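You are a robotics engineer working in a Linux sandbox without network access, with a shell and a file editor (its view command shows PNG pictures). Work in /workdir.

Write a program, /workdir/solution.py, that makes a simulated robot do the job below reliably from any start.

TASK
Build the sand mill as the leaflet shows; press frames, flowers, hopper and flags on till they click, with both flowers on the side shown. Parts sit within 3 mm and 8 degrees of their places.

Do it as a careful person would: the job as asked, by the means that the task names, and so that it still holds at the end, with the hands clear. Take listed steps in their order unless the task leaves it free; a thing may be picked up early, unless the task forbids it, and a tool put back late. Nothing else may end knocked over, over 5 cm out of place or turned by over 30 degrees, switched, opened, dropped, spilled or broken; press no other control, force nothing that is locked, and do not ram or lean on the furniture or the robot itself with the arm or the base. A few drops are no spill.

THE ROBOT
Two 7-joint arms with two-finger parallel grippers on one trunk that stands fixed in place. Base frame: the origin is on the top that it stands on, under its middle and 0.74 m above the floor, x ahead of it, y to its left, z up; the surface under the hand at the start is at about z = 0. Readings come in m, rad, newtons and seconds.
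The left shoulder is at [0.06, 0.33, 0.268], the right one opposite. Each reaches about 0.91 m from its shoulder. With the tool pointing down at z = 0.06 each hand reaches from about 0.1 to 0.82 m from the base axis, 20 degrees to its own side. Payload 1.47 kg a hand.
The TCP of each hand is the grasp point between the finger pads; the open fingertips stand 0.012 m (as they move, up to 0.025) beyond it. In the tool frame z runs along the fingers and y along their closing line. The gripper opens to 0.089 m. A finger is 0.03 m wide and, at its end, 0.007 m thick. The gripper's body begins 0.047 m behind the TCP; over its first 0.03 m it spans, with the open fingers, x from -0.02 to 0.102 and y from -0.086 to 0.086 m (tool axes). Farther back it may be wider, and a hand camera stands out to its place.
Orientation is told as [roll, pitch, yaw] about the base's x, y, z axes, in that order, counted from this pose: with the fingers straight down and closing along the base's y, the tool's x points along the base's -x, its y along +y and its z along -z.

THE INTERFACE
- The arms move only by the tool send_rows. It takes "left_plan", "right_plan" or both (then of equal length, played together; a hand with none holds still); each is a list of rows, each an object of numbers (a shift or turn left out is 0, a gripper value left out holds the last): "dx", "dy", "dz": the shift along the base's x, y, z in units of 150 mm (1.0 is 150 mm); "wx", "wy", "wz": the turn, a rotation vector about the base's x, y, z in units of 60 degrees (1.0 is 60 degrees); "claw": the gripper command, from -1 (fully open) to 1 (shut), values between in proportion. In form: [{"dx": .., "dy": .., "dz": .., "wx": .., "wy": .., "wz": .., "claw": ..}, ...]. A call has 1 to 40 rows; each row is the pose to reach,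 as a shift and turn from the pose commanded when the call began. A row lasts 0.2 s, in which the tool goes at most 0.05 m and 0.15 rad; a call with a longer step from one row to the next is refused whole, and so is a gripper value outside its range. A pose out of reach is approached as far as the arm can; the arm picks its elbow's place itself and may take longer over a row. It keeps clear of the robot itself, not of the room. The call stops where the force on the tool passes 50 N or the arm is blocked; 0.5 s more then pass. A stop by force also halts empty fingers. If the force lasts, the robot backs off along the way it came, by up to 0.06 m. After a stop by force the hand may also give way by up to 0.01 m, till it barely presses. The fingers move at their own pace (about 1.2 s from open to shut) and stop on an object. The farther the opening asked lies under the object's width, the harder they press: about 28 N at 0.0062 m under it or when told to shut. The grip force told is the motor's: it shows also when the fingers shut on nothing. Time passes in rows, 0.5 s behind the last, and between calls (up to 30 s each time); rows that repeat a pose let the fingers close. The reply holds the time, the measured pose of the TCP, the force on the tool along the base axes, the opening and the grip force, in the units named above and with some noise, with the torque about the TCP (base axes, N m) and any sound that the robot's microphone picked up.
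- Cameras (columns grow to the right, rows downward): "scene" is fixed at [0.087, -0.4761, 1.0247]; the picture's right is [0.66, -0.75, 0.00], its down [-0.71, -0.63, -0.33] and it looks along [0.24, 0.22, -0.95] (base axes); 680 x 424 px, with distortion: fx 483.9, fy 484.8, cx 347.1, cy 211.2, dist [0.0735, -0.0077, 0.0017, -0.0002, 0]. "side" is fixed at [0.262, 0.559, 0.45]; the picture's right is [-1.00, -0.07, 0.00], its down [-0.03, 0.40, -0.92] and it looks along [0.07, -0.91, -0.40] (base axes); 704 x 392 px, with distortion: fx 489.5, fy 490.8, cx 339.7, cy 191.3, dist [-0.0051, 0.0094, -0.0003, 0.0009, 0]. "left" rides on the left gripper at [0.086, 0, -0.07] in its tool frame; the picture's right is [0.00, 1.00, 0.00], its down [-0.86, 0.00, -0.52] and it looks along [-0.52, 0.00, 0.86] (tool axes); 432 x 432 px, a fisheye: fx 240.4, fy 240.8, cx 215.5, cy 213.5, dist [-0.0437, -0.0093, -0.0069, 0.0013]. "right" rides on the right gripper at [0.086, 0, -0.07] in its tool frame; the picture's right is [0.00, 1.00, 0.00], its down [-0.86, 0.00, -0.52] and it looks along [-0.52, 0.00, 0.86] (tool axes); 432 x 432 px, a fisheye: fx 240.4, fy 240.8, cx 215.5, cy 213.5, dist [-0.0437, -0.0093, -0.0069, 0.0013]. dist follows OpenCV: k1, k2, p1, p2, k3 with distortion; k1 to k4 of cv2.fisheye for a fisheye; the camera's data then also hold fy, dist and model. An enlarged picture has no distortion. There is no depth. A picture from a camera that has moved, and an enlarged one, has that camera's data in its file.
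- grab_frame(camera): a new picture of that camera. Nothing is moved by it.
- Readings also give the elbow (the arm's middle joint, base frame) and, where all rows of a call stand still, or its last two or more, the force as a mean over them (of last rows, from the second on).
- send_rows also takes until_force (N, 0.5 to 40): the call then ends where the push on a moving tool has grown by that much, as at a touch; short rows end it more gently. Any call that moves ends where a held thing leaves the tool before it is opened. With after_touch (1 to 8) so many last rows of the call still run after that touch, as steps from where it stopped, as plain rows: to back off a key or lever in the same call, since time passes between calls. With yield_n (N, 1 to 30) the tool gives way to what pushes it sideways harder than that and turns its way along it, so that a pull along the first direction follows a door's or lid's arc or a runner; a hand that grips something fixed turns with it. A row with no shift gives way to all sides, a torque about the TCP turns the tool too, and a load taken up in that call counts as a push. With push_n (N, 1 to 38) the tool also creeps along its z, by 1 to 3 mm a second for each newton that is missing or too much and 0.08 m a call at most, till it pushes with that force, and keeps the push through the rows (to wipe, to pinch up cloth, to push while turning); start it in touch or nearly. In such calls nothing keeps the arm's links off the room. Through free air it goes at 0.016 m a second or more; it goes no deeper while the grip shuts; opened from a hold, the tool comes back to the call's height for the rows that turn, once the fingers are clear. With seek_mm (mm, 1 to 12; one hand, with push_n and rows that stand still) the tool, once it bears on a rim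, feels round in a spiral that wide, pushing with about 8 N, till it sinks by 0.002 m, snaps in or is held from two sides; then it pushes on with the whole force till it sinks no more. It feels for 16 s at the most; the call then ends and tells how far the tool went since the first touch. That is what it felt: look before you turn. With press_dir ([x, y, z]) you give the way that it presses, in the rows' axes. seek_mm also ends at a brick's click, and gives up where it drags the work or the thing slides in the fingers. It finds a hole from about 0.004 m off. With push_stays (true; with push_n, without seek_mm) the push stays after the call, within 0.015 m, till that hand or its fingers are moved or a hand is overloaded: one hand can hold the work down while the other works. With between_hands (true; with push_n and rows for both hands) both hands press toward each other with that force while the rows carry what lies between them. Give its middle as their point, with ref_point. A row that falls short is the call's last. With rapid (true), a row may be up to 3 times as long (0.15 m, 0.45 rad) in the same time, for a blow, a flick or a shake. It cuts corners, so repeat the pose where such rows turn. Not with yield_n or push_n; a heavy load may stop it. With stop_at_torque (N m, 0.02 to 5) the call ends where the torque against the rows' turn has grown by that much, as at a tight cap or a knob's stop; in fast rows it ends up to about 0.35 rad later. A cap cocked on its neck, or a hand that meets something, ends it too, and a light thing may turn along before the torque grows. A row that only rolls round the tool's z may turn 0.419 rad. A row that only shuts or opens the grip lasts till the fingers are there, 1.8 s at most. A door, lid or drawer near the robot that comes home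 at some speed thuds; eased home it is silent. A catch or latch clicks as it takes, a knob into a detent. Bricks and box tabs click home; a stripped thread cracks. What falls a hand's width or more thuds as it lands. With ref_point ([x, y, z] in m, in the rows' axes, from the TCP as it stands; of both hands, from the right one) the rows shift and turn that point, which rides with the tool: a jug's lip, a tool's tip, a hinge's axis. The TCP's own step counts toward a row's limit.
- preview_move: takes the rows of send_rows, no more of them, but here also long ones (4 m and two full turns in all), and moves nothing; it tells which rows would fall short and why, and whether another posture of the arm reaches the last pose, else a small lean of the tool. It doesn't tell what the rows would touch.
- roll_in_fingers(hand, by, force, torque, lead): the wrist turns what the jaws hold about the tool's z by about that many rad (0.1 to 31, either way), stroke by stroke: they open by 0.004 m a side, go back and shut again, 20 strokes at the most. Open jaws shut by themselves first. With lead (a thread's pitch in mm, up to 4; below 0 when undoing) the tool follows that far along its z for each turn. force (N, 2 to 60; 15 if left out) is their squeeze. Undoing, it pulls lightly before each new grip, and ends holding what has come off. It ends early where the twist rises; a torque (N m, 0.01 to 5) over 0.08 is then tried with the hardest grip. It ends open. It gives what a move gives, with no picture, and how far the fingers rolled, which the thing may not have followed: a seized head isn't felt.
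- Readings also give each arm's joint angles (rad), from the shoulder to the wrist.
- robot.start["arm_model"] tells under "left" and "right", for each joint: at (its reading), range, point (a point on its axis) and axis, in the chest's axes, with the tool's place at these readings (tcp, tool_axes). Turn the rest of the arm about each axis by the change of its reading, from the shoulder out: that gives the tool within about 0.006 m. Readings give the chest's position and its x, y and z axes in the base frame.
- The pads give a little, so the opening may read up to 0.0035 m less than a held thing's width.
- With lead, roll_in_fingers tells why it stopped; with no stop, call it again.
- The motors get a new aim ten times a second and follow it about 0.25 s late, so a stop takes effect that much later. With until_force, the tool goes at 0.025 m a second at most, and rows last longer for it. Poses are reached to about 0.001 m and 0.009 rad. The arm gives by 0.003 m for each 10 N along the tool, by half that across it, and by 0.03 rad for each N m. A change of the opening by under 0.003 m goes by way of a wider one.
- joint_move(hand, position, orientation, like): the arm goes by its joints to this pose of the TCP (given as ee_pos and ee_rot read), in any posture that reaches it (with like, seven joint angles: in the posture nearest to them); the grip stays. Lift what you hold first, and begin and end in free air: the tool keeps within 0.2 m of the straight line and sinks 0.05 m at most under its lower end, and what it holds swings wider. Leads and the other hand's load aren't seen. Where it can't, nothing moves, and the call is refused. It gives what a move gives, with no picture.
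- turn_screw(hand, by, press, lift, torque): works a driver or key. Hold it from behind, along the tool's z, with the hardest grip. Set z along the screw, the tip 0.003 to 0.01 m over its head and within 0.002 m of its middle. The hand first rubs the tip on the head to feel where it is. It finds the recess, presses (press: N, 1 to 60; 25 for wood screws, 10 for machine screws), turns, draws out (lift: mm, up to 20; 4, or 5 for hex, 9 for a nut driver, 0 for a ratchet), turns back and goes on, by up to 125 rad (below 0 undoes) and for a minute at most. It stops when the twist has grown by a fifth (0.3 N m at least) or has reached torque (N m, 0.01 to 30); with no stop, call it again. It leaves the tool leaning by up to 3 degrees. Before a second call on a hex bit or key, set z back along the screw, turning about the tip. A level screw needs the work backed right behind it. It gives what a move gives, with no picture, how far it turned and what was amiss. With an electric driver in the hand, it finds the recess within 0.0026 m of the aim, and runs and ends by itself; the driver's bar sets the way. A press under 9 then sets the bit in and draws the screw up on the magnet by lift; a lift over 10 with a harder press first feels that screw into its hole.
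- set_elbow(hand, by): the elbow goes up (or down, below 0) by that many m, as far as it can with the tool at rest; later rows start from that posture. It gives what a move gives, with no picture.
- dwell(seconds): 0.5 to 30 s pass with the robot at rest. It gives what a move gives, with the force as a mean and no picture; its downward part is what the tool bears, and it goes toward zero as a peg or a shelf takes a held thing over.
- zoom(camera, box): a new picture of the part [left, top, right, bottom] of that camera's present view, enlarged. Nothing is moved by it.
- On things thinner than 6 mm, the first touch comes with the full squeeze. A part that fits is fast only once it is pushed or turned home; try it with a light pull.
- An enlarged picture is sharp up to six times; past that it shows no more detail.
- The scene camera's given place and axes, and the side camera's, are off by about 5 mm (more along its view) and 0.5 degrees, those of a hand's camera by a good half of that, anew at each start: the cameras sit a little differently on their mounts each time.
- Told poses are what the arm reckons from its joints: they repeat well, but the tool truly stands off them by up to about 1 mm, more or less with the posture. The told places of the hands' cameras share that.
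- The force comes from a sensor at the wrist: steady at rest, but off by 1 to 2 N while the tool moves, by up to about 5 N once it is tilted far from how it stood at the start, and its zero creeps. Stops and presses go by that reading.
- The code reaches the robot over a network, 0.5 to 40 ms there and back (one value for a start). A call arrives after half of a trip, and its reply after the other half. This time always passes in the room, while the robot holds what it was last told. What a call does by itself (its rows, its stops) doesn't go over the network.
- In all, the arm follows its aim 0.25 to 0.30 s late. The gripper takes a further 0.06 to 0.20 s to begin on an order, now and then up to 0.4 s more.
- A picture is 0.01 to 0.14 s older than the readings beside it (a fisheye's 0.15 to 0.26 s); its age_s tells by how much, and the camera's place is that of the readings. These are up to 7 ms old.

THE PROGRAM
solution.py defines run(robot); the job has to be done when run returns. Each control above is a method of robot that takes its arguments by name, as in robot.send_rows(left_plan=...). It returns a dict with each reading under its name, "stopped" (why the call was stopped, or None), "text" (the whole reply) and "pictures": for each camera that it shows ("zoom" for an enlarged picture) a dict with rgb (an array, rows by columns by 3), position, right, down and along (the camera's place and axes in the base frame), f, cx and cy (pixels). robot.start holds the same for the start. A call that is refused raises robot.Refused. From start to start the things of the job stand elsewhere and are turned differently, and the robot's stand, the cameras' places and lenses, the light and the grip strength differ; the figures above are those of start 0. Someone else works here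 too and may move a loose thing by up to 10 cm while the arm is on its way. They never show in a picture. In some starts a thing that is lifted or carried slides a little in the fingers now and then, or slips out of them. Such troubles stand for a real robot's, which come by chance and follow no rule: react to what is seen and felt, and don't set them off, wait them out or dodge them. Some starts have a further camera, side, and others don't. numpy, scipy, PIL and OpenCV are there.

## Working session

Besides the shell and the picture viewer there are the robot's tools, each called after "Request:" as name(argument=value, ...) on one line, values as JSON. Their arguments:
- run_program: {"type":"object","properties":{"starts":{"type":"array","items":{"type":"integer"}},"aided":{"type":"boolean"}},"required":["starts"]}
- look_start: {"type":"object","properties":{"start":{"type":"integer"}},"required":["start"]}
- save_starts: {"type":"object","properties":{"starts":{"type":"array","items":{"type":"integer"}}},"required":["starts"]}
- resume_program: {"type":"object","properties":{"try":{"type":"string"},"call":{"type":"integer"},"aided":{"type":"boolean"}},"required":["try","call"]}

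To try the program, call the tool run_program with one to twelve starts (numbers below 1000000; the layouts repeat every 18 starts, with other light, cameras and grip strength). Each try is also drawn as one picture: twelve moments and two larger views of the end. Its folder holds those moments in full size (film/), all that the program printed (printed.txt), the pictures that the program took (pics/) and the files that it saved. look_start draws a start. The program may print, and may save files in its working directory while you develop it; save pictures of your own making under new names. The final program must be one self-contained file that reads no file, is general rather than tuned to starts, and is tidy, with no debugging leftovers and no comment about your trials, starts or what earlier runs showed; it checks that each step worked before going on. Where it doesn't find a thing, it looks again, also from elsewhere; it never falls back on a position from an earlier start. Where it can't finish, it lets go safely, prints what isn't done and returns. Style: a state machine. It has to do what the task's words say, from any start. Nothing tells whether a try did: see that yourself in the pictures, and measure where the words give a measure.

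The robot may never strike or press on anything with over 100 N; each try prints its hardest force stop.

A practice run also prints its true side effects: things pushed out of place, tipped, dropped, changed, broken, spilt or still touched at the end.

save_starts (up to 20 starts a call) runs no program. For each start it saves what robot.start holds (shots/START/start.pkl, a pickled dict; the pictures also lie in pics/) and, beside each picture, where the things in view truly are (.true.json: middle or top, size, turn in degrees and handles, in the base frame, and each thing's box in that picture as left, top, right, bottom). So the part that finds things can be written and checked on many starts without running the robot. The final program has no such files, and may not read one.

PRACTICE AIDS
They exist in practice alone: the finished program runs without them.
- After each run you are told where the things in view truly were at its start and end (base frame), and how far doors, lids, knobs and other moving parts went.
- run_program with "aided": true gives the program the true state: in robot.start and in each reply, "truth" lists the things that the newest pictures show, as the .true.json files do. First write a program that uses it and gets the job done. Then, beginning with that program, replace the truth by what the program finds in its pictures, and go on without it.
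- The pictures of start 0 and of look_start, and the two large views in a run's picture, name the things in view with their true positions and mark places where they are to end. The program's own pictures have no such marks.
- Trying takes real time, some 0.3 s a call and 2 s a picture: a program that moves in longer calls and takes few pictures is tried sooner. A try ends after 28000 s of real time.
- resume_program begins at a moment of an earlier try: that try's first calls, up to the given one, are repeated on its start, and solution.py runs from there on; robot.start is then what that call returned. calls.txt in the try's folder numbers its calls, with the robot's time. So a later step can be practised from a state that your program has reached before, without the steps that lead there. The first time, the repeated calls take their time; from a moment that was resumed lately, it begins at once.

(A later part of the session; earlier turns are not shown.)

```bash
cd /workdir && cat src/d_view.py src/e_arm.py src/f_hand.py
```

```text
# ---------------------------------------------------------------------------
# Pictures, and fitting the parts' edges to them
# ---------------------------------------------------------------------------

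HUES = {  # from, to (degrees) and least saturation
    "wood": (18, 42, 0.26), "green": (100, 150, 0.25), "teal": (152, 200, 0.27), "blue": (204, 246, 0.27),
    "purple": (252, 296, 0.22), "pink": (312, 347, 0.3), "red": (347, 374, 0.42),
    "orange": (14, 31, 0.66), "yellow": (39, 64, 0.6)}
COLOURS = ["other", "dark", "white"] + list(HUES)
WOOD_SHARES = np.array([0.43, 0.338, 0.232])


class Camera:
    """What is learnt about a camera: how it sits off its told place, and its white balance."""

    sigma = (3, 3, 3, 0.35, 0.35, 0.35)

    def __init__(self):
        self.error = np.eye(4)
        self.gains = np.ones(3)

    def nudge(self, change):
        self.error = self.error @ change


class View:
    """A picture with its camera, and the grippers (triangles) and arms (balls) that may hide things in it."""

    def __init__(self, picture, camera, triangles=NOTHING.triangles, balls=np.zeros((0, 4))):
        self.camera, self.triangles, self.balls = camera, triangles, balls
        axes = np.c_[picture["right"], picture["down"], picture["along"]]
        self.told = pose(picture["position"], Rotation.from_matrix(axes).as_matrix())
        self.sigma = (0.3, 0.3, 0.3, 0.06, 0.06, 0.06)
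        self.focal = np.array([picture["f"], picture.get("fy", picture["f"])])
        self.centre = np.array([picture["cx"], picture["cy"]])
        self.model, self.dist = picture.get("model"), picture.get("dist")
        self.rgb = np.asarray(picture["rgb"])
        self.size = np.array(self.rgb.shape[1::-1])
        self._labels = None

    def nudge(self, change):
        self.told = self.told @ change

    @property
    def pose(self):
        return self.told @ self.camera.error

    @property
    def eye(self):
        return self.pose[:3, 3]

    @property
    def labels(self):
        """For each pixel, its index in COLOURS."""
        if self._labels is None:
            rgb = cv2.GaussianBlur(self.rgb.astype(np.float32), (0, 0), 0.7) * np.float32(self.camera.gains / 255)
            h, s, v = cv2.split(cv2.cvtColor(rgb, cv2.COLOR_RGB2HSV))
            labels = np.zeros(h.shape, np.uint8)
            labels[(s < 0.2) & (v > 0.55)] = COLOURS.index("white")
            for name, (low, high, least) in HUES.items():
                labels[((h - low) % 360 < high - low) & (s > least)] = COLOURS.index(name)
            labels[(h > 43) & (h < 64) & (s > 0.4)] = COLOURS.index("yellow")
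            labels[(v < 0.07) | ((v < 0.3) & (s * v < 0.07))] = COLOURS.index("dark")
            self._labels = labels
        return self._labels

    def mask(self, colour):
        return self.labels == COLOURS.index(colour)

    def project(self, points, rim=1.02):
        x, y, z = np.moveaxis(apply(inv(self.pose), points), -1, 0)
        if self.model == "fisheye":
            r = np.hypot(x, y) + 1e-12
            angle = np.minimum(np.arctan2(r, z), 1.4)
            scale = angle * np.polyval([*self.dist[::-1], 1], angle ** 2) / r
            scale = np.where(angle < rim, scale, 100 / r)
            x, y = x * scale, y * scale
        else:
            x, y = x / np.maximum(z, 1e-3), y / np.maximum(z, 1e-3)
            if self.dist is not None:
                k1, k2, p1, p2, k3 = self.dist
                r2 = np.minimum(x * x + y * y, 1.5)
                scale = np.polyval([k3, k2, k1, 1], r2) + 2 * (p1 * y + p2 * x)
                x, y = x * scale + p2 * r2, y * scale + p1 * r2
        return np.stack([x, y], -1) * self.focal + self.centre

    def inside(self, pixels, border=0):
        return ((pixels >= border) & (pixels <= self.size - 1 - border)).all(-1)

    def read(self, image, points, outside=0):
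        """The image's values where the points show."""
        pixels = self.project(points)
        u, v = np.moveaxis(np.clip(np.round(pixels), 0, self.size - 1).astype(int), -1, 0)
        return np.where(self.inside(pixels), image[v, u], outside)

    def shows(self, points, triangles=NOTHING.triangles):
        """Which points lie in the picture, hidden neither by the robot nor by the triangles."""
        eye = self.eye
        rays, centres = points - eye, self.balls[:, :3] - eye
        share = np.clip(rays @ centres.T / (rays ** 2).sum(1)[:, None], 0, 1)
        clear = (np.linalg.norm(share[..., None] * rays[:, None] - centres, axis=2) > self.balls[:, 3]).all(1)
        clear &= self.inside(self.project(points), 4)
        clear[clear] = ~hidden(points[clear], eye, np.concatenate([triangles, self.triangles]))
        return clear

    def silhouette(self, triangles):
        a, b, c = np.moveaxis(triangles - self.eye, 1, 0)
        corners = self.project(triangles[(np.cross(b, a) * c).sum(1) > 0])
        image = np.zeros(self.rgb.shape[:2], np.uint8)
        for t in np.round(corners[(np.abs(corners) < 4000).all((1, 2))] * 16).astype(np.int32):
            cv2.fillConvexPoly(image, t, 1, shift=4)
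        return image


class Matches:
    """The visible edge points of some parts in a view, and the picture's edges across each."""

    def __init__(self, view, body, cover, reach):
        eye = view.eye
        rows = []
        for kind, T in body.pieces:
            points, ways = apply(T, kind.edge_points), kind.edge_ways @ T[:3, :3].T
            a, b = np.einsum("nkj,nj->kn", ways[:, 1:], unit(eye - points))
            outline = a * b < 0
            crease = ((ways[:, 1] * ways[:, 2]).sum(1) < 0.6) & (np.maximum(a, b) > 0.1)
            colour = np.full(len(points), COLOURS.index(kind.colour))
            rows.append(np.c_[points, ways[:, 0], ways[:, 1] + ways[:, 2], outline, colour][outline | crease])
        rows = np.concatenate(rows)
        rows = rows[view.shows(rows[:, :3], cover)]
        self.points = rows[:, :3]
        if len(rows):
            self._search(view, rows[:, 3:6], rows[:, 6:9], rows[:, 9:10] > 0, rows[:, 10:], reach)

    def _search(self, view, tangents, outwards, outline, colour, reach):
        pixels = view.project(self.points)
        slopes = np.stack([view.project(self.points + 1e-5 * a) - pixels for a in np.eye(3)], 2) / 1e-5
        along = unit(np.einsum("nij,nj->ni", slopes, tangents))
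        across = along[:, ::-1] * [-1, 1]
        across[np.einsum("ni,nij,nj->n", across, slopes, outwards) < 0] *= -1
        self.slopes = np.einsum("ni,nij->nj", across, slopes)
        self.scale = np.linalg.norm(self.slopes, axis=1)
        span = int(np.clip(2.5 * reach * np.median(self.scale), 4, 40))
        steps = np.arange(-span - 2, span + 3)
        image = cv2.GaussianBlur(np.sqrt(view.rgb.astype(np.float32) * 255), (0, 0), 0.8)
        grid = (pixels[:, None] + across[:, None] * steps[:, None]).astype(np.float32)
        profile = sum(cv2.remap(image, grid + np.float32(side * along[:, None]), None, cv2.INTER_CUBIC,
                                borderMode=cv2.BORDER_REPLICATE) for side in (-1.5, 0, 1.5)) / 3
        change = np.linalg.norm(profile[:, 2:] - profile[:, :-2], axis=2)
        before, here, after = change[:, :-2], change[:, 1:-1], change[:, 2:]
        peak = (here > before) & (here >= after) & (here > 5)
        own = cv2.remap(view.labels, grid, None, cv2.INTER_NEAREST) == colour
        inner, outer = own[:, :-4] | own[:, 1:-3], own[:, 4:]
        fitting = np.where(outline, inner * (1 - 0.55 * outer), 0.7 * (inner | outer))
        self.offsets = steps[2:-2] + peak * 0.5 * (before - after) / np.minimum(before - 2 * here + after, -1e-6)
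        self.weights = peak * here / (here + 15) * np.maximum(fitting, 0.12)

    def pull(self, guess, reach):
        """Where the nearest edges lie (pixels across), how sure each is, and its weight in a fit."""
        width = np.maximum(0.75, reach * self.scale)
        near = self.weights * np.exp(-0.5 * ((self.offsets - guess[:, None]) / width[:, None]) ** 2)
        total = near.sum(1) + 1e-9
        sure = total / (total + 0.08)
        return (near * self.offsets).sum(1) / total, sure, sure / width ** 2 / max(6, len(sure) / 40)

    def jacobian(self, frame):
        """Pixels across for each shift and turn of the points in that frame."""
        R = frame[:3, :3]
        return np.c_[self.slopes @ R, np.cross(self.points - frame[:3, 3], self.slopes) @ R]


class Body:
    """Pieces (kind, pose) that move as one in a fit.

    sigma tells how far they may be off (mm and degrees) along and about the axes of the frame.
    After a fit, score is the share of their visible edge that the pictures confirm.
    """

    def __init__(self, pieces, sigma, frame=None):
        self.pieces, self.sigma = list(pieces), sigma
        kind, T = self.pieces[0]
        self.frame = pose(apply(T, kind.middle)) if frame is None else frame
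        self.score, self.points = 0.0, 0

    @property
    def pose(self):
        return self.pieces[0][1]

    def nudge(self, change):
        motion = self.frame @ change @ inv(self.frame)
        self.pieces = [(kind, motion @ T) for kind, T in self.pieces]
        self.frame = self.frame @ change


def triangles_of(pieces):
    return np.concatenate([NOTHING.triangles] + [apply(T, kind.mesh.triangles) for kind, T in pieces])


def fit(bodies, views, others=(), reach=2.5 * MM, cameras=()):
    """Move the bodies (and the cameras' mounts, if given) till their edges lie on those of the views.

    The other pieces only hide things.
    """
    views = [copy.copy(view) for view in views if view.labels is not None]
    unknowns = [*bodies, *views, *cameras]
    column = {id(thing): slice(6 * i, 6 * i + 6) for i, thing in enumerate(unknowns)}
    sigma = np.maximum([thing.sigma for thing in unknowns], 1e-3) * np.repeat([MM, DEG], 3)
    stiffness, state = sigma.ravel() ** -2.0, np.zeros(sigma.size)
    for width in np.geomspace(reach, 0.25 * MM, 2 + int(math.log2(reach / (0.25 * MM)))):
        cover = triangles_of([piece for body in bodies for piece in body.pieces] + list(others))
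        terms = []
        for body, view in itertools.product(bodies, views):
            matches = Matches(view, body, cover, width)
            if len(matches.points):
                J = np.zeros((len(matches.points), sigma.size))
                J[:, column[id(body)]] = matches.jacobian(body.frame)
                for thing in (view, view.camera):
                    if id(thing) in column:
                        J[:, column[id(thing)]] = -matches.jacobian(view.pose)
                terms.append((body, matches, J))
        step = np.zeros(sigma.size)
        for _ in range(8):
            normal, target = np.diag(stiffness), -stiffness * state
            for _, matches, J in terms:
                offsets, _, weights = matches.pull(J @ step, width)
                normal += J.T @ (J * weights[:, None])
                target += J.T @ (weights * offsets)
            step = np.linalg.solve(normal, target)
        state += step
        for thing, change in zip(unknowns, step.reshape(-1, 6)):
            thing.nudge(pose(change[:3]) @ turn(change[3:]))
    for body in bodies:
        sure = np.concatenate([[]] + [m.pull(J @ step, width)[1] for b, m, J in terms if b is body])
        body.score, body.points = sure.sum() / (len(sure) + 4), len(sure)


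# ---------------------------------------------------------------------------
# The robot's shape and kinematics
# ---------------------------------------------------------------------------

WIDE_OPEN = 88.8 * MM
PAD_HALF, PAD_LENGTH = 15 * MM, 36 * MM
# Boxes in mm (x, y and z, each from and to). A finger's count from its pad's tip, the others from the TCP.
FINGER_BOXES = np.array([(-15, 15, 0, 7, -38, 0), (-9, 9, 0, 12, -38, -10), (-15, 15, 3, 19, -54, -38),
                         (-10, 10, 10, 34, -69, -48)])
PALM_BOXES = np.array([(-22, 22, -53, 53, -77, -47), (-32, 32, -53, 53, -110, -77), (-39, 39, -50, 50, -150, -110),
                       (66, 104, -16, 16, -100, -58), (30, 80, -6, 6, -120, -85)])
# Balls in the base frame (centre and radius) that hold the stand between the arms.
TRUNK_BALLS = np.array([(0, 0, 0.02, 0.055), (0, 0, 0.06, 0.055), (0, 0, 0.1, 0.045), (0.045, 0, 0.105, 0.04),
                        *((-0.015 - 0.012 * i, 0, 0.14 + 0.04 * i, 0.035) for i in range(16))])


def tip_reach(width):
    """How far the fingertips stand beyond the TCP: their linkage swings on an arc."""
    return math.sqrt((55 * MM) ** 2 - (width / 2 - 8.9 * MM) ** 2) - 30 * MM


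def gripper_boxes(width):
    """The gripper at that opening as boxes in the tool frame: n x 3 axes x (from, to)."""
    finger = FINGER_BOXES.reshape(-1, 3, 2) * MM + np.array([0, width / 2, tip_reach(width)])[:, None]
    other = finger.copy()
    other[:, 1] = -finger[:, 1, ::-1]
    links = np.array([(-10, 10), (-42, 42), (-85, -44)]) * MM + np.outer(EY, (-width / 2, width / 2))
    return np.concatenate([finger, other, [links], PALM_BOXES.reshape(-1, 3, 2) * MM])


def box_corners(boxes):
    return np.array([corner for box in boxes for corner in itertools.product(*box)])


def box_triangles(boxes, margin=0.0):
    return np.concatenate([
        prism(oblong(*(np.ptp(box[:2], axis=1) / 2 + margin)) + box[:2].mean(1), box[2, 0] - margin,
              box[2, 1] + margin).triangles for box in boxes])


def box_balls(boxes, size):
    """Balls that fill the boxes, one for each cell of about that size."""
    balls = []
    for box in boxes:
        cells = np.ceil(np.ptp(box, axis=1) / size - 1e-6).astype(int)
        side = np.ptp(box, axis=1) / cells
        centres = box[:, 0] + (np.indices(cells).reshape(3, -1).T + 0.5) * side
        balls.append(np.c_[centres, np.full(len(centres), 0.42 * norm(side))])
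    return np.concatenate(balls)


def box_distance(boxes, points):
    """For each point, the distance to the nearest box (below 0 inside)."""
    beyond = np.abs(points[:, None] - boxes.mean(2)) - np.ptp(boxes, axis=2) / 2
    return (np.linalg.norm(np.maximum(beyond, 0), axis=2) + np.minimum(beyond.max(2), 0)).min(1)


def ball_gaps(a, b):
    """The gaps between two sets of balls: ... x len(a) x len(b)."""
    return np.linalg.norm(a[..., None, :3] - b[..., None, :, :3], axis=-1) - a[..., None, 3] - b[..., None, :, 3]


class Arm:
    """One arm's kinematics. Postures are arrays of seven angles, and may come many at once."""

    def __init__(self, model, chest):
        self.known = np.array(model["at"])
        self.limits = np.array(model["range"])
        self.points = apply(chest, model["point"])
        self.axes = unit(np.array(model["axis"]) @ chest[:3, :3].T)
        self.tool = chest @ pose(model["tcp"], Rotation.from_matrix(np.array(model["tool_axes"]).T).as_matrix())
        self.shoulder, self.mirror = self.points[1], np.sign(self.axes[0, 2])
        self._crosses = np.array([np.cross(np.eye(3), axis) for axis in self.axes])
        self._wrap_in_balls()

    def _wrap_in_balls(self):
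        shoulder, upper, elbow, wrist, flange = self.points[[1, 2, 3, 5, 6]]
        rise, side, out, across = unit(upper - shoulder), *self.axes[[1, 3, 5]] * self.mirror
        fore = self.axes[4] * np.sign(self.axes[4] @ (wrist - elbow))
        along = self.tool[:3, 2]
        balls = [(0, shoulder * [1, 1, 0] - 0.025 * EZ, 0.07)]
        balls += [(0, shoulder * [1, 1, share], 0.055) for share in np.linspace(0.15, 1, 7)]
        balls += [(1, shoulder + side * d, 0.06) for d in (0.04, 0.08)]
        balls += [(2, shoulder + rise * a + side * d, 0.056) for a, d in ((0.06, 0.075), (0.12, 0.045), (0.18, 0.005))]
        balls += [(3, upper - 0.06 * rise, 0.054), (3, elbow, 0.056), (3, elbow - 0.06 * out, 0.056)]
        balls += [(4, (elbow + wrist - 0.24 * fore) / 2 - 0.06 * out, 0.052), (4, wrist - 0.23 * fore - 0.025 * out, 0.052)]
        balls += [(5, wrist - fore * a - across * d, r) for a, d, r in (
            (0.19, 0, 0.045), (0.145, 0.005, 0.04), (0.1, 0.035, 0.037), (0.05, 0.06, 0.04), (0, 0.055, 0.046))]
        balls += [(6, wrist, 0.05), (6, (wrist + flange - 0.095 * along) / 2, 0.047)]
        balls += [(6, flange - along * a, 0.046) for a in (0.02, 0.055, 0.09)]
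        self.links = np.array([link for link, _, _ in balls])
        self.centres = np.array([[*centre, 1] for _, centre, _ in balls])
        self.radii = np.array([radius for _, _, radius in balls])

    def motions(self, postures):
        """How the foot and each link have moved from the known posture: ... x 8 x 4 x 4."""
        angles = (np.asarray(postures) - self.known)[..., None, None]
        joints = np.zeros(angles.shape[:-2] + (4, 4))
        joints[..., :3, :3] = np.sin(angles) * self._crosses + (1 - np.cos(angles)) * (self._crosses @ self._crosses)
        joints[..., :3, 3] = -np.einsum("...ij,...j->...i", joints[..., :3, :3], self.points)
        joints += np.eye(4)
        chain = [np.broadcast_to(np.eye(4), joints[..., 0, :, :].shape)]
        for i in range(7):
            chain.append(chain[-1] @ joints[..., i, :, :])
        return np.stack(chain, -3)

    def tool_at(self, postures):
        return self.motions(postures)[..., 7, :, :] @ self.tool

    def balls(self, postures):
        centres = np.einsum("...ij,...j->...i", self.motions(postures)[..., self.links, :, :], self.centres)
        centres[..., 3] = self.radii
        return centres

    def solve(self, goals, seeds, elbow_freedom=1.0):
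        """Postures near the seeds that reach the goals, and which of them do so within the joints' ranges."""
        q = np.array(seeds, float)
        freedom = np.array([1, 1, elbow_freedom, 1, 1, 1, 1])
        for _ in range(14):
            links = self.motions(q)
            tools = links[:, 7] @ self.tool
            miss = np.c_[goals[..., :3, 3] - tools[:, :3, 3],
                         0.3 * rotvec(goals[..., :3, :3] @ tools[:, :3, :3].swapaxes(1, 2))]
            if np.abs(miss).max() < 1e-4:
                break
            axes = np.einsum("nkij,kj->nki", links[:, :7, :3, :3], self.axes)
            points = np.einsum("nkij,kj->nki", links[:, :7, :3, :3], self.points) + links[:, :7, :3, 3]
            J = np.concatenate([np.cross(axes, tools[:, None, :3, 3] - points), 0.3 * axes], 2) * freedom[:, None]
            step = (J @ np.linalg.solve(J.swapaxes(1, 2) @ J + 1e-4 * np.eye(6), miss[..., None]))[..., 0] * freedom
            q += step / np.maximum(1, np.abs(step).max(1, keepdims=True) / 0.7)
        q[:, ::2] = wrap(q[:, ::2])
        within = ((q > self.limits[:, 0] + 0.1) & (q < self.limits[:, 1] - 0.1)).all(1)
        return q, within & (np.abs(miss).max(1) < 1e-3)

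    def follow(self, posture, poses):
        """The postures that rows through these poses lead to, or None if the arm cannot follow them."""
        path = [np.asarray(posture)]
        for T in poses:
            q, good = self.solve(T, path[-1:])
            if not good[0] or np.abs(q[0] - path[-1]).max() > 0.45:
                return None
            path.append(q[0])

    def strain(self, q):
        """How awkward postures are."""
        spare = np.minimum(q - self.limits[:, 0], self.limits[:, 1] - q)
        straight_wrist = np.maximum(0, 0.45 - np.abs(q[..., 5]))
        return (0.8 * np.abs(q[..., 2]) + 0.25 * np.abs(q[..., 4]) + 0.08 * np.abs(q[..., 6]) + 3 * straight_wrist
                + 3 * np.maximum(0, 0.35 - spare).sum(-1) + 1.5 * np.maximum(0, 1.1 - q[..., 3]))

    def postures(self, goal):
        """The different postures that reach the goal, the easiest first."""
        bearing = heading(goal[:3, 3] - 0.2 * goal[:3, 2] - self.shoulder) * self.mirror
        seeds = np.array([(bearing - 0.7 * elbow, 0, elbow, 2, roll, 1.2, 0)
                          for elbow in (0, -0.7, 0.7) for roll in (0, -1.6, 1.6)])
        left_over = rotvec(self.tool_at(seeds)[:, :3, :3].swapaxes(1, 2) @ goal[:3, :3])[:, 2]
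        seeds[:, 6] = left_over * np.sign(self.axes[6] @ self.tool[:3, 2])
        q, good = self.solve(goal, seeds, elbow_freedom=0.15)
        q = q[good]
        q = q[np.argsort(self.strain(q))]
        return [p for i, p in enumerate(q) if not (np.abs(q[:i] - p).max(1, initial=0) < 0.3).any()]


# ---------------------------------------------------------------------------
# Driving the robot
# ---------------------------------------------------------------------------

class Trouble(Exception):
    """A step did not go as planned."""


class Hand:
    """One arm with its gripper and camera."""

    def __init__(self, rig, name):
        self.rig, self.name = rig, name
        start = rig.robot.start
        self.arm = Arm(start["arm_model"][name], pose(start["chest position"], np.array(start["chest axes"]).T))
        self.camera = Camera()
        self.lens = View(start["pictures"][name], self.camera)
        self.mount = inv(self.pose) @ self.lens.told
        self.aim = self.pose

    def reading(self, what):
        return np.array(self.rig.readings[f"{self.name}_{what}"], float)

    @property
    def pose(self):
        return pose(self.reading("ee_pos"), Rotation.from_euler("xyz", self.reading("ee_rot")).as_matrix()) @ TOOL_DOWN

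    @property
    def posture(self):
        return self.reading("joint angles")

    @property
    def width(self):
        return float(np.clip(self.reading("width"), 0, WIDE_OPEN))

    @property
    def force(self):
        return self.reading("wrist_force")

    def view_from(self, tool):
        """What the camera's geometry would be with the tool at that pose."""
        view = copy.copy(self.lens)
        view.told = tool @ self.mount
        return view

    def rows(self, poses, width=None, **options):
        """Send the poses as rows. Tells why they were stopped, or None."""
        plan = []
        for T in poses:
            by, vector = gap(self.aim, T)
            plan.append(dict(zip(("dx", "dy", "dz", "wx", "wy", "wz"), np.r_[by / 0.15, vector / (60 * DEG)].tolist())))
            if width is not None:
                plan[-1]["claw"] = float(np.clip(1 - 2 * width / WIDE_OPEN, -1, 1))
        stopped = self.rig.call("send_rows", **{f"{self.name}_plan": plan}, **options)["stopped"]
        if stopped and "on the row's line" in stopped:
            way = gap(self.aim, poses[-1])[0]
            self.aim = moved(self.aim, way * (gap(self.aim, self.pose)[0] @ way) / (way @ way + 1e-12))
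        else:
            self.aim = self.pose if stopped or "push_n" in options else poses[-1]
        return stopped

    def glide(self, *goals, step=25 * MM, width=None, **options):
        """Go in straight lines through the goals. Tells why it was stopped, or None."""
        poses = [T for A, B in zip((self.aim, *goals), goals) for T in line(A, B, step, 0.13)]
        for i in range(0, len(poses), 40):
            stopped = self.rows(poses[i:i + 40], width, **options)
            if stopped:
                return stopped
        return None

    def push(self, way, force, step=1.5 * MM):
        """Go along the way till the push has grown by that force. Tells whether it did."""
        return bool(self.glide(moved(self.aim, way), step=step, until_force=force))

    def grip(self, width):
        self.rows([self.aim] * 2, width)

    def jump(self, posture, goal=None):
        """Go by the joints to a posture."""
        goal = self.arm.tool_at(posture) if goal is None else goal
        angles = Rotation.from_matrix((goal @ TOOL_DOWN)[:3, :3]).as_euler("xyz")
        reply = self.rig.call("joint_move", hand=self.name, position=goal[:3, 3].tolist(),
                              orientation=angles.tolist(), like=np.asarray(posture).tolist())
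        self.aim = self.pose if reply["stopped"] else goal
        if reply["stopped"]:
            raise Trouble(f"the {self.name} arm was stopped: {reply['stopped']}")


class Rig:
    """The robot: its newest readings, its hands and its cameras."""

    def __init__(self, robot):
        self.robot = robot
        self.readings = dict(robot.start)
        self.clicks = 0
        self.at_rest = True
        self.hands = [Hand(self, "left"), Hand(self, "right")]

    def other(self, hand):
        return self.hands[hand is self.hands[0]]

    def call(self, control, **arguments):
        try:
            reply = getattr(self.robot, control)(**arguments)
        except self.robot.Refused as refusal:
            raise Trouble(f"{control} was refused: {refusal}") from None
        self.readings.update(reply)
        self.clicks += bool(re.search(r"heard.*(snap|click)", reply["text"]))
        self.at_rest = control in ("dwell", "zoom", "grab_frame")
        return reply

    def view(self, picture, camera):
        grippers = [apply(hand.pose, box_triangles(gripper_boxes(hand.width)[:-2 if hand.camera is camera else None], 1 * MM))
                    for hand in self.hands]
        balls = [hand.arm.balls(hand.posture) for hand in self.hands]
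        return View(picture, camera, np.concatenate(grippers), np.concatenate(balls + [TRUNK_BALLS]))

    def picture(self, control, **arguments):
        if not self.at_rest:
            self.call("dwell", seconds=0.5)
        return next(iter(self.call(control, **arguments)["pictures"].values()))

    def wide_view(self, hand):
        return self.view(self.picture("grab_frame", camera=hand.name), hand.camera)

    def close_view(self, hand, points, margin=8 * MM):
        """An enlarged view of the points from a hand's camera, or None if it does not look their way."""
        lens = hand.view_from(hand.pose)
        rays = apply(inv(lens.pose), points)
        rays = rays[unit(rays)[:, 2] > math.cos(50 * DEG)]
        if len(rays) < 0.4 * len(points):
            return None
        slopes = rays[:, :2] / rays[:, 2:]
        middle, half = (slopes.min(0) + slopes.max(0)) / 2, np.ptp(slopes, axis=0).max() / 2 + margin / rays[:, 2].mean()
        ends = lens.project(apply(lens.pose, [(*(middle + (0, side * half)), 1) for side in (-1, 1)]), rim=np.inf)
        box = np.clip([ends[:, 0].mean() - 12, ends[0, 1], ends[:, 0].mean() + 12, ends[1, 1] + 1], 0, lens.size[0])
        return self.view(self.picture("zoom", camera=hand.name, box=box.astype(int).tolist()), hand.camera)
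```

```bash
cd /workdir && cat x/dev.py x/armmodel.py x/man.py x/e5.py x/e7.py x/mk.sh o.sh o2.sh mont.py t1.py
```

```text
# ---- dev harness: logging, picture dumps, resume support
import builtins, pickle, time as _time, os
_f=open('out.txt','w')
_t0=_time.time()
def log(*a): builtins.print(*a,file=_f,flush=True)
def P3(T): return '(%s | %s)'%(' '.join('%.1f'%v for v in T[:3,3]/MM),' '.join('%.1f'%v for v in Rotation.from_matrix(T[:3,:3]).as_euler('xyz',degrees=True)))
def D3(A,B):
    d=gap(A,B);return '[%s | %s]'%(' '.join('%.2f'%v for v in d[0]/MM),' '.join('%.2f'%v for v in d[1]/DEG))
import warnings;warnings.filterwarnings('ignore',message='Gimbal')
_call=Rig.call;_N=[0];_last=[_time.time()]
def _logged(self,control,**k):
    t=_time.time();cpu=t-_last[0]
    try: r=_call(self,control,**k)
    except Trouble as e:
        log('   REFUSED',control,e);raise
    _N[0]+=1;_last[0]=_time.time()
    h=k.get('hand') or ('left' if 'left_plan' in k else 'right' if 'right_plan' in k else None)
    s=f"   #{_N[0]} t={self.readings['clock']} cpu {cpu:.1f} {control} {h or k.get('camera','')} "+' '.join(f'{a}={b}' for a,b in k.items() if a in('until_force','push_n','seek_mm','yield_n','push_stays'))
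    if h:
        H=self.hands[h=='right']
        s+=f" {P3(H.pose@TOOL_DOWN)} F{r[h+'_wrist_force']} M{r[h+'_moment']} w{r[h+'_width']*1000:.1f}/{r[h+'_finger_force']:.0f}"
        s+=" q["+' '.join('%.2f'%a for a in H.posture)+"]"
        if control=='joint_move': s+=f" dq {np.abs(H.posture-k['like']).max():.2f}"
    ex=[l for l in r['text'].split('\n') if l and not l.startswith(('left_','right_','chest','clock','left joints','right joints','truth'))] if control not in('zoom','grab_frame') else []
    if control!='dwell' or ex: log(s,*ex)
    return r
Rig.call=_logged
_fit=fit;_K=[0]
def fit(bodies,views,others=(),**k):
    before=[b.pose for b in bodies];t=_time.time()
    _fit(bodies,views,others,**k);_K[0]+=1
    for b,T in zip(bodies,before): log(f'  fit{_K[0]}',b.pieces[0][0].name,'score %.2f n %d'%(b.score,b.points),P3(b.pose),'moved',D3(T,b.pose),'%.1fs'%(_time.time()-t))
    ims=[];cover=triangles_of([p for b in bodies for p in b.pieces]+list(others))
    for v in (getattr(_fit,'views',None) or views)[:4]:
        im=v.rgb.copy()
        for b in bodies:
            for u in v.project(Matches(v,b,cover,.001).points): cv2.circle(im,tuple(np.round(u*16).astype(int).tolist()),6,(255,0,255),-1,cv2.LINE_AA,4)
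        ims.append(cv2.resize(im,(432,432)))
    if ims: cv2.imwrite(f'fit{_K[0]:03d}.jpg',np.concatenate(ims,1)[...,::-1])
def resumed(robot):
    if 'left' in robot.start['pictures'] and 'right' in robot.start['pictures']: return False
    st=dict(robot.start);st.update(robot.dwell(seconds=0.5));st['pictures']={h:robot.grab_frame(camera=h)['pictures'][h] for h in('left','right')}
    robot.start=st;_N[0]+=3
    return True
I4=np.eye(4)
def at(x,y,z,yaw=0): return pose(np.array([x,y,z])*MM)@turn(EZ*yaw*DEG)
def down(p,yaw,pitch=0): return pose(p)@turn(EZ*yaw*DEG)@TOOL_DOWN@turn(EY*pitch*DEG)
def up(T,d): return moved(T,[0,0,d*MM])
def go(h,T):
    if norm(gap(h.pose,T)[0])<.003 and norm(gap(h.pose,T)[1])<.02: return
    def ok(q):
        b=h.arm.balls(np.linspace(h.posture,q,20)[3:]);return (b[...,1]-b[...,3]).min()>-.505
    Q=[q for q in h.arm.postures(T) if ok(q)];h.jump(Q[0],T)
def looking(h,target,az,el,dist):
    a=np.array([math.cos(az*DEG)*math.cos(el*DEG),math.sin(az*DEG)*math.cos(el*DEG),-math.sin(el*DEG)]);r=unit(np.cross(EZ,a))
    return pose(np.array(target)-a*dist,np.c_[r,np.cross(a,r),a])@inv(h.mount)
def park(h,B):
    go(h,looking(h,B[:3,3]+[0,0,.08],-90 if h.name=='left' else 105,35 if h.name=='left' else 42,.5))
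def calibrate(rig,B):
    V=[]
    for h in rig.hands[::-1]:
        h.glide(up(h.aim,30))
        park(rig.other(h),B)
        for az,d in((180,.24),(90*h.arm.mirror,.34),(-90*h.arm.mirror,.24),(-15*h.arm.mirror,.34)):
            go(h,looking(h,B[:3,3],az,59,d));V.append(rig.close_view(h,apply(B,BASE.skin)))
    b=Body([(BASE,B)],(3,3,.1,.02,.02,2));fit([b],V,cameras=[h.camera for h in rig.hands],reach=4*MM)
    fit([b],V,cameras=[],reach=1*MM)
    for h in rig.hands: log('CAM',h.name,P3(h.camera.error),h.camera.error.tolist())
    for a,c in zip(V,_fit.views): log('  view',D3(a.pose,c.pose))
    return b.pose
def seats(B):
    W=turn(EY*90*DEG)
    return dict(blue0=(TALL_FRAME,B@at(-30,0,16,90)),blue1=(TALL_FRAME,B@at(30,0,16,90)),big=(BIG_WHEEL,B@at(0,0,55.6)@W),floor=(FLOOR,B@at(0,0,96)),
      teal0=(SHORT_FRAME,B@at(-30,0,108,90)),teal1=(SHORT_FRAME,B@at(30,0,108,90)),small=(SMALL_WHEEL,B@at(0,0,138.8)@W),roof=(ROOF,B@at(0,0,170)))
def pick(rig,h,kind,P,grasp,w,sigma=(3,3,.2,.1,.1,3),others=(),lift=120,hover=150):
    """grasp: function of the part pose -> tool pose"""
    G=grasp(P);go(h,up(G,hover));h.glide(G@shift(z=-.055),width=w)
    b=Body([(kind,P)],sigma);fit([b],[rig.close_view(h,apply(P,kind.skin))],others);P=b.pose;G=grasp(P)
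    h.glide(G@shift(z=-.02),G,step=.012);h.grip(0);H=inv(h.pose)@P;log('  H',P3(H))
    if h.width<.002:
        h.glide(up(G,200),width=.088);r=rig.call('grab_frame',camera=h.name);log(r['truth'])
        T=r['truth'];T=T['things'] if isinstance(T,dict) else T
        t=[t for t in T if kind.name in t['name']][0];return pick(rig,h,kind,at(t['centre'][0]/MM,t['centre'][1]/MM,0,t['yaw']),grasp,w,sigma,others,lift,hover)
    h.glide(up(G,25),step=.006);h.glide(up(G,lift));return H
def align(rig,h,kind,H,goal,mill,back,axis=EZ,hover=90,n=1,sig=(1.5,.5,1.5,.4,1.5,.4)):
    go(h,moved(goal,axis*hover*MM)@inv(H));h.glide(moved(goal,axis*(back+3)*MM)@inv(H))
    for it in range(n):
        P=h.pose@H;pts=np.r_[apply(P,kind.skin),apply(goal,kind.skin)]
        V=[rig.close_view(h,pts,.035),rig.close_view(rig.other(h),pts,.035)]
        if V[1] is None: V=V[:1]
        else: V[1].sigma=(1.5,1.5,1.5,.2,.2,.2)
        a=Body([(kind,P)],sig,frame=h.pose);m=Body(mill,(1.5,1.5,.3,.03,.03,1),frame=pose(goal[:3,3]));rel=inv(m.pose)@goal
        fit([a,m],V,reach=2*MM);H=inv(h.pose)@a.pose;mill[:]=m.pieces;goal=m.pose@rel;log('  H',P3(H),'other view',D3(V[-1].pose,_fit.views[-1].pose))
        h.glide(moved(goal,axis*back*MM)@inv(H),step=.002)
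    return H,goal
def depth(h,H,goal): log('  AT',P3(inv(goal)@h.pose@H))
def check(rig,h,kind,goal,mill):
    pts=apply(goal,kind.skin);V=[v for v in [rig.close_view(h,pts,.03),rig.close_view(rig.other(h),pts,.03)] if v];V[-1].sigma=(1.5,1.5,1.5,.2,.2,.2)
    a=Body([(kind,goal)],(2,2,2,3,3,3));m=Body(mill,(1.5,1.5,.3,.03,.03,1),frame=pose(goal[:3,3]));rel=inv(m.pose)@goal
    fit([a,m],V);mill[:]=m.pieces;log('  CHECK',kind.name,P3(inv(m.pose@rel)@a.pose));mill.append((kind,a.pose))
def dump(mill): log('MILL=['+','.join(f'({[k for k,v in globals().items() if v is kind][0]},np.array({T.round(5).tolist()}))' for kind,T in mill)+']')
def yawof(v): return heading(v)/DEG
def start11(robot):
    resumed(robot);rig=Rig(robot);rig.hands[0].camera.error=np.array([[0.9999998936430782, 0.0001922041152495691, -0.00041925101098779736, -0.0001537180644820482], [-0.00019127584871769739, 0.9999975329653178, 0.0022130243621153777, -0.0008123306078243434], [0.00041967532907064773, -0.0022129439341519778, 0.9999974633726638, -0.0015152861582898493], [0.0, 0.0, 0.0, 1.0]]);rig.hands[1].camera.error=np.array([[0.9999916327931051, 0.003777276731508473, -0.00157051719926153, 0.0012851236871307165], [-0.003780414629541764, 0.999990854474379, -0.0019998582025276355, -0.0011732442549039772], [0.001562948818201575, 0.0020057786754962767, 0.9999967670162225, 0.005392460281052909], [0.0, 0.0, 0.0, 1.0]])@shift(z=-.0015);return rig
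def run(robot):
    rig=start11(robot);L,R=rig.hands
    B=at(314.8,-55,-.3,-86.9);mill=[(BASE,B)]+[seats(B)[k] for k in('blue0','blue1','big')]
    def frame(key,y,top):
        kind=seats(B)[key][0]
        H=pick(rig,L,kind,at(395,y,17),lambda P:down(P[:3,3]+[0,0,top*MM],180+yawof(P[:3,0])),.028,sigma=(2,2,.5,.7,.7,1),lift=200)
        H,goal=align(rig,L,kind,H,seats(mill[0][1])[key][1],mill,13,hover=90)
        L.push(-EZ*.017,3,step=.001);depth(L,H,goal)
        L.push(-EZ*.010,20,step=.001);depth(L,H,goal)
        L.glide(goal@inv(H));L.grip(.028);L.glide(up(L.aim,50));check(rig,L,kind,goal,mill);L.glide(up(L.aim,60))
    def wheel(key,P,r):
        kind=seats(B)[key][0]
        H=pick(rig,L,kind,P@turn(EX*-90*DEG)@shift(z=-.0055),lambda P:down(P[:3,3]+[0,0,tip_reach(2*r)-.6*r],yawof(P[:3,2])+180),2*r+.016,sigma=(3,3,.5,.3,.3,3),lift=220)
        goal=seats(mill[0][1])[key][1];goal=goal@turn(EZ*heading(inv(goal)[:3,:3]@EZ))@turn(-EZ*heading(inv(H)[:3,:3]@-EZ))
        H,goal=align(rig,L,kind,H,goal,mill,r/MM+25,hover=130,sig=(1,1,1.5,.01,1,1))
        L.push(-EZ*(r+.028),2,step=.002);depth(L,H,goal)
        L.grip(2*r+.016);L.glide(up(L.aim,80));check(rig,L,kind,goal,mill);L.glide(up(L.aim,60))
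    def plate(key,P,dyaw,R,L):
        kind=seats(B)[key][0];park(L,B)
        H=pick(rig,R,kind,P,lambda P:down(P[:3,3]+[0,0,tip_reach(.058)+.002],yawof(P[:3,0])+dyaw),.076,lift=240)
        H,goal=align(rig,R,kind,H,seats(mill[0][1])[key][1],mill,11,hover=70,sig=(1.5,.5,.7,.3,.7,.3))
        R.push(-EZ*.015,3,step=.001);depth(R,H,goal)
        R.push(-EZ*.006,10,step=.001);depth(R,H,goal)
        R.glide(goal@inv(H));R.grip(.076);R.glide(up(R.aim,60));check(rig,R,kind,goal,mill);R.grip(.088);park(R,B)
    plate('floor',at(184,-161,0,-100),180,L,R);dump(mill)
    frame('teal0',190,55);frame('teal1',90,55);wheel('small',at(215,213,23.5,-160),.024);plate('roof',at(357,-218,0,-6),180,R,L);dump(mill)
def run(robot):
    rig=start11(robot);L,R=rig.hands
    def show(tag):
        r=rig.call('dwell',seconds=1);log('>',tag,r.get('left_mean force'),r.get('right_mean force'))
        T=rig.call('grab_frame',camera='right')['truth'];T=T['things'] if isinstance(T,dict) else T
        log('>',[(t['name'],t['centre']) for t in T if 'base' in t['name'] or 'blue frame' in t['name'] or 'floor' in t['name']]);return [t['centre'][2] for t in T if 'blue frame' in t['name']]
    show('seated');L.glide(up(L.aim,6),step=.002);z=show('floor up')
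    if max(z)<.057:
        L.glide(up(L.aim,40),moved(L.aim,[-.1,.2,.04]),moved(L.aim,[-.0,.35,.1]))
        B=at(315.2,-55,0,-86.9);F=seats(B)['blue1'][1];G=down(F[:3,3]+[0,0,.09],183)
        go(R,up(G,120));R.glide(up(G,50),width=.025);R.glide(G);R.grip(0);R.glide(up(G,6),step=.002);show('frame up')
cat src/[a-f]_*.py | sed 's/^    unknowns = \[\*bodies/    _fit.views = views\n&/' > solution.py; cat x/dev.py x/armmodel.py x/man.py x/$1.py >> solution.py; python3 -c "import ast;ast.parse(open('solution.py').read())"
d=$(ls -d runs/${1:-}* | tail -1); cut -c1-400 $d/out.txt
sh o.sh $1 | grep -E "until|push_n|fit|AT|CHECK|  H|heard|stopp|REFUS|^>" | sed 's/stopped in row.*/STOP/; s/cpu [0-9.]* send_rows//; s/ q\[[^]]*\]//' | cut -c1-180
import sys
from PIL import Image
def mont(files,out,cols,crop=None,size=None,rot=0):
    ims=[Image.open(f).convert('RGB') if isinstance(f,str) else f for f in files]
    if rot: ims=[i.rotate(rot,Image.BICUBIC) for i in ims]
    if crop: ims=[i.crop(((i.width-i.height)//2,0,(i.width+i.height)//2,i.height)) for i in ims]
    if size: ims=[i.resize((int(i.width*size),int(i.height*size)),Image.LANCZOS) for i in ims]
    w=max(i.width for i in ims);h=max(i.height for i in ims)
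    im=Image.new('RGB',(w*cols,h*((len(ims)+cols-1)//cols)))
    for k,i in enumerate(ims): im.paste(i,((k%cols)*w,(k//cols)*h))
    im.save(out)
if __name__=='__main__':
    mont(sys.argv[3:],sys.argv[1],int(sys.argv[2]))
import json,glob
T={}
for i in range(18):
    d={}
    for f in glob.glob(f'shots/{i}/pics/*.true.json'):
        for t in json.load(open(f))['things']:
            d[(t['name'],tuple(t['centre']))]=t
    T[i]=list(d.values())
names=sorted({t['name'] for i in T for t in T[i]})
for n in names:
    print(n,{tuple(t['size']) for i in T for t in T[i] if t['name']==n})
    print('   ',' | '.join(f"{i}: "+' ; '.join(f"{int(t['centre'][0]*1000)},{int(t['centre'][1]*1000)},{int(t['centre'][2]*1000)} y{t['yaw']:.0f} t{t['tilt']}" for t in T[i] if t['name']==n) for i in T))
```

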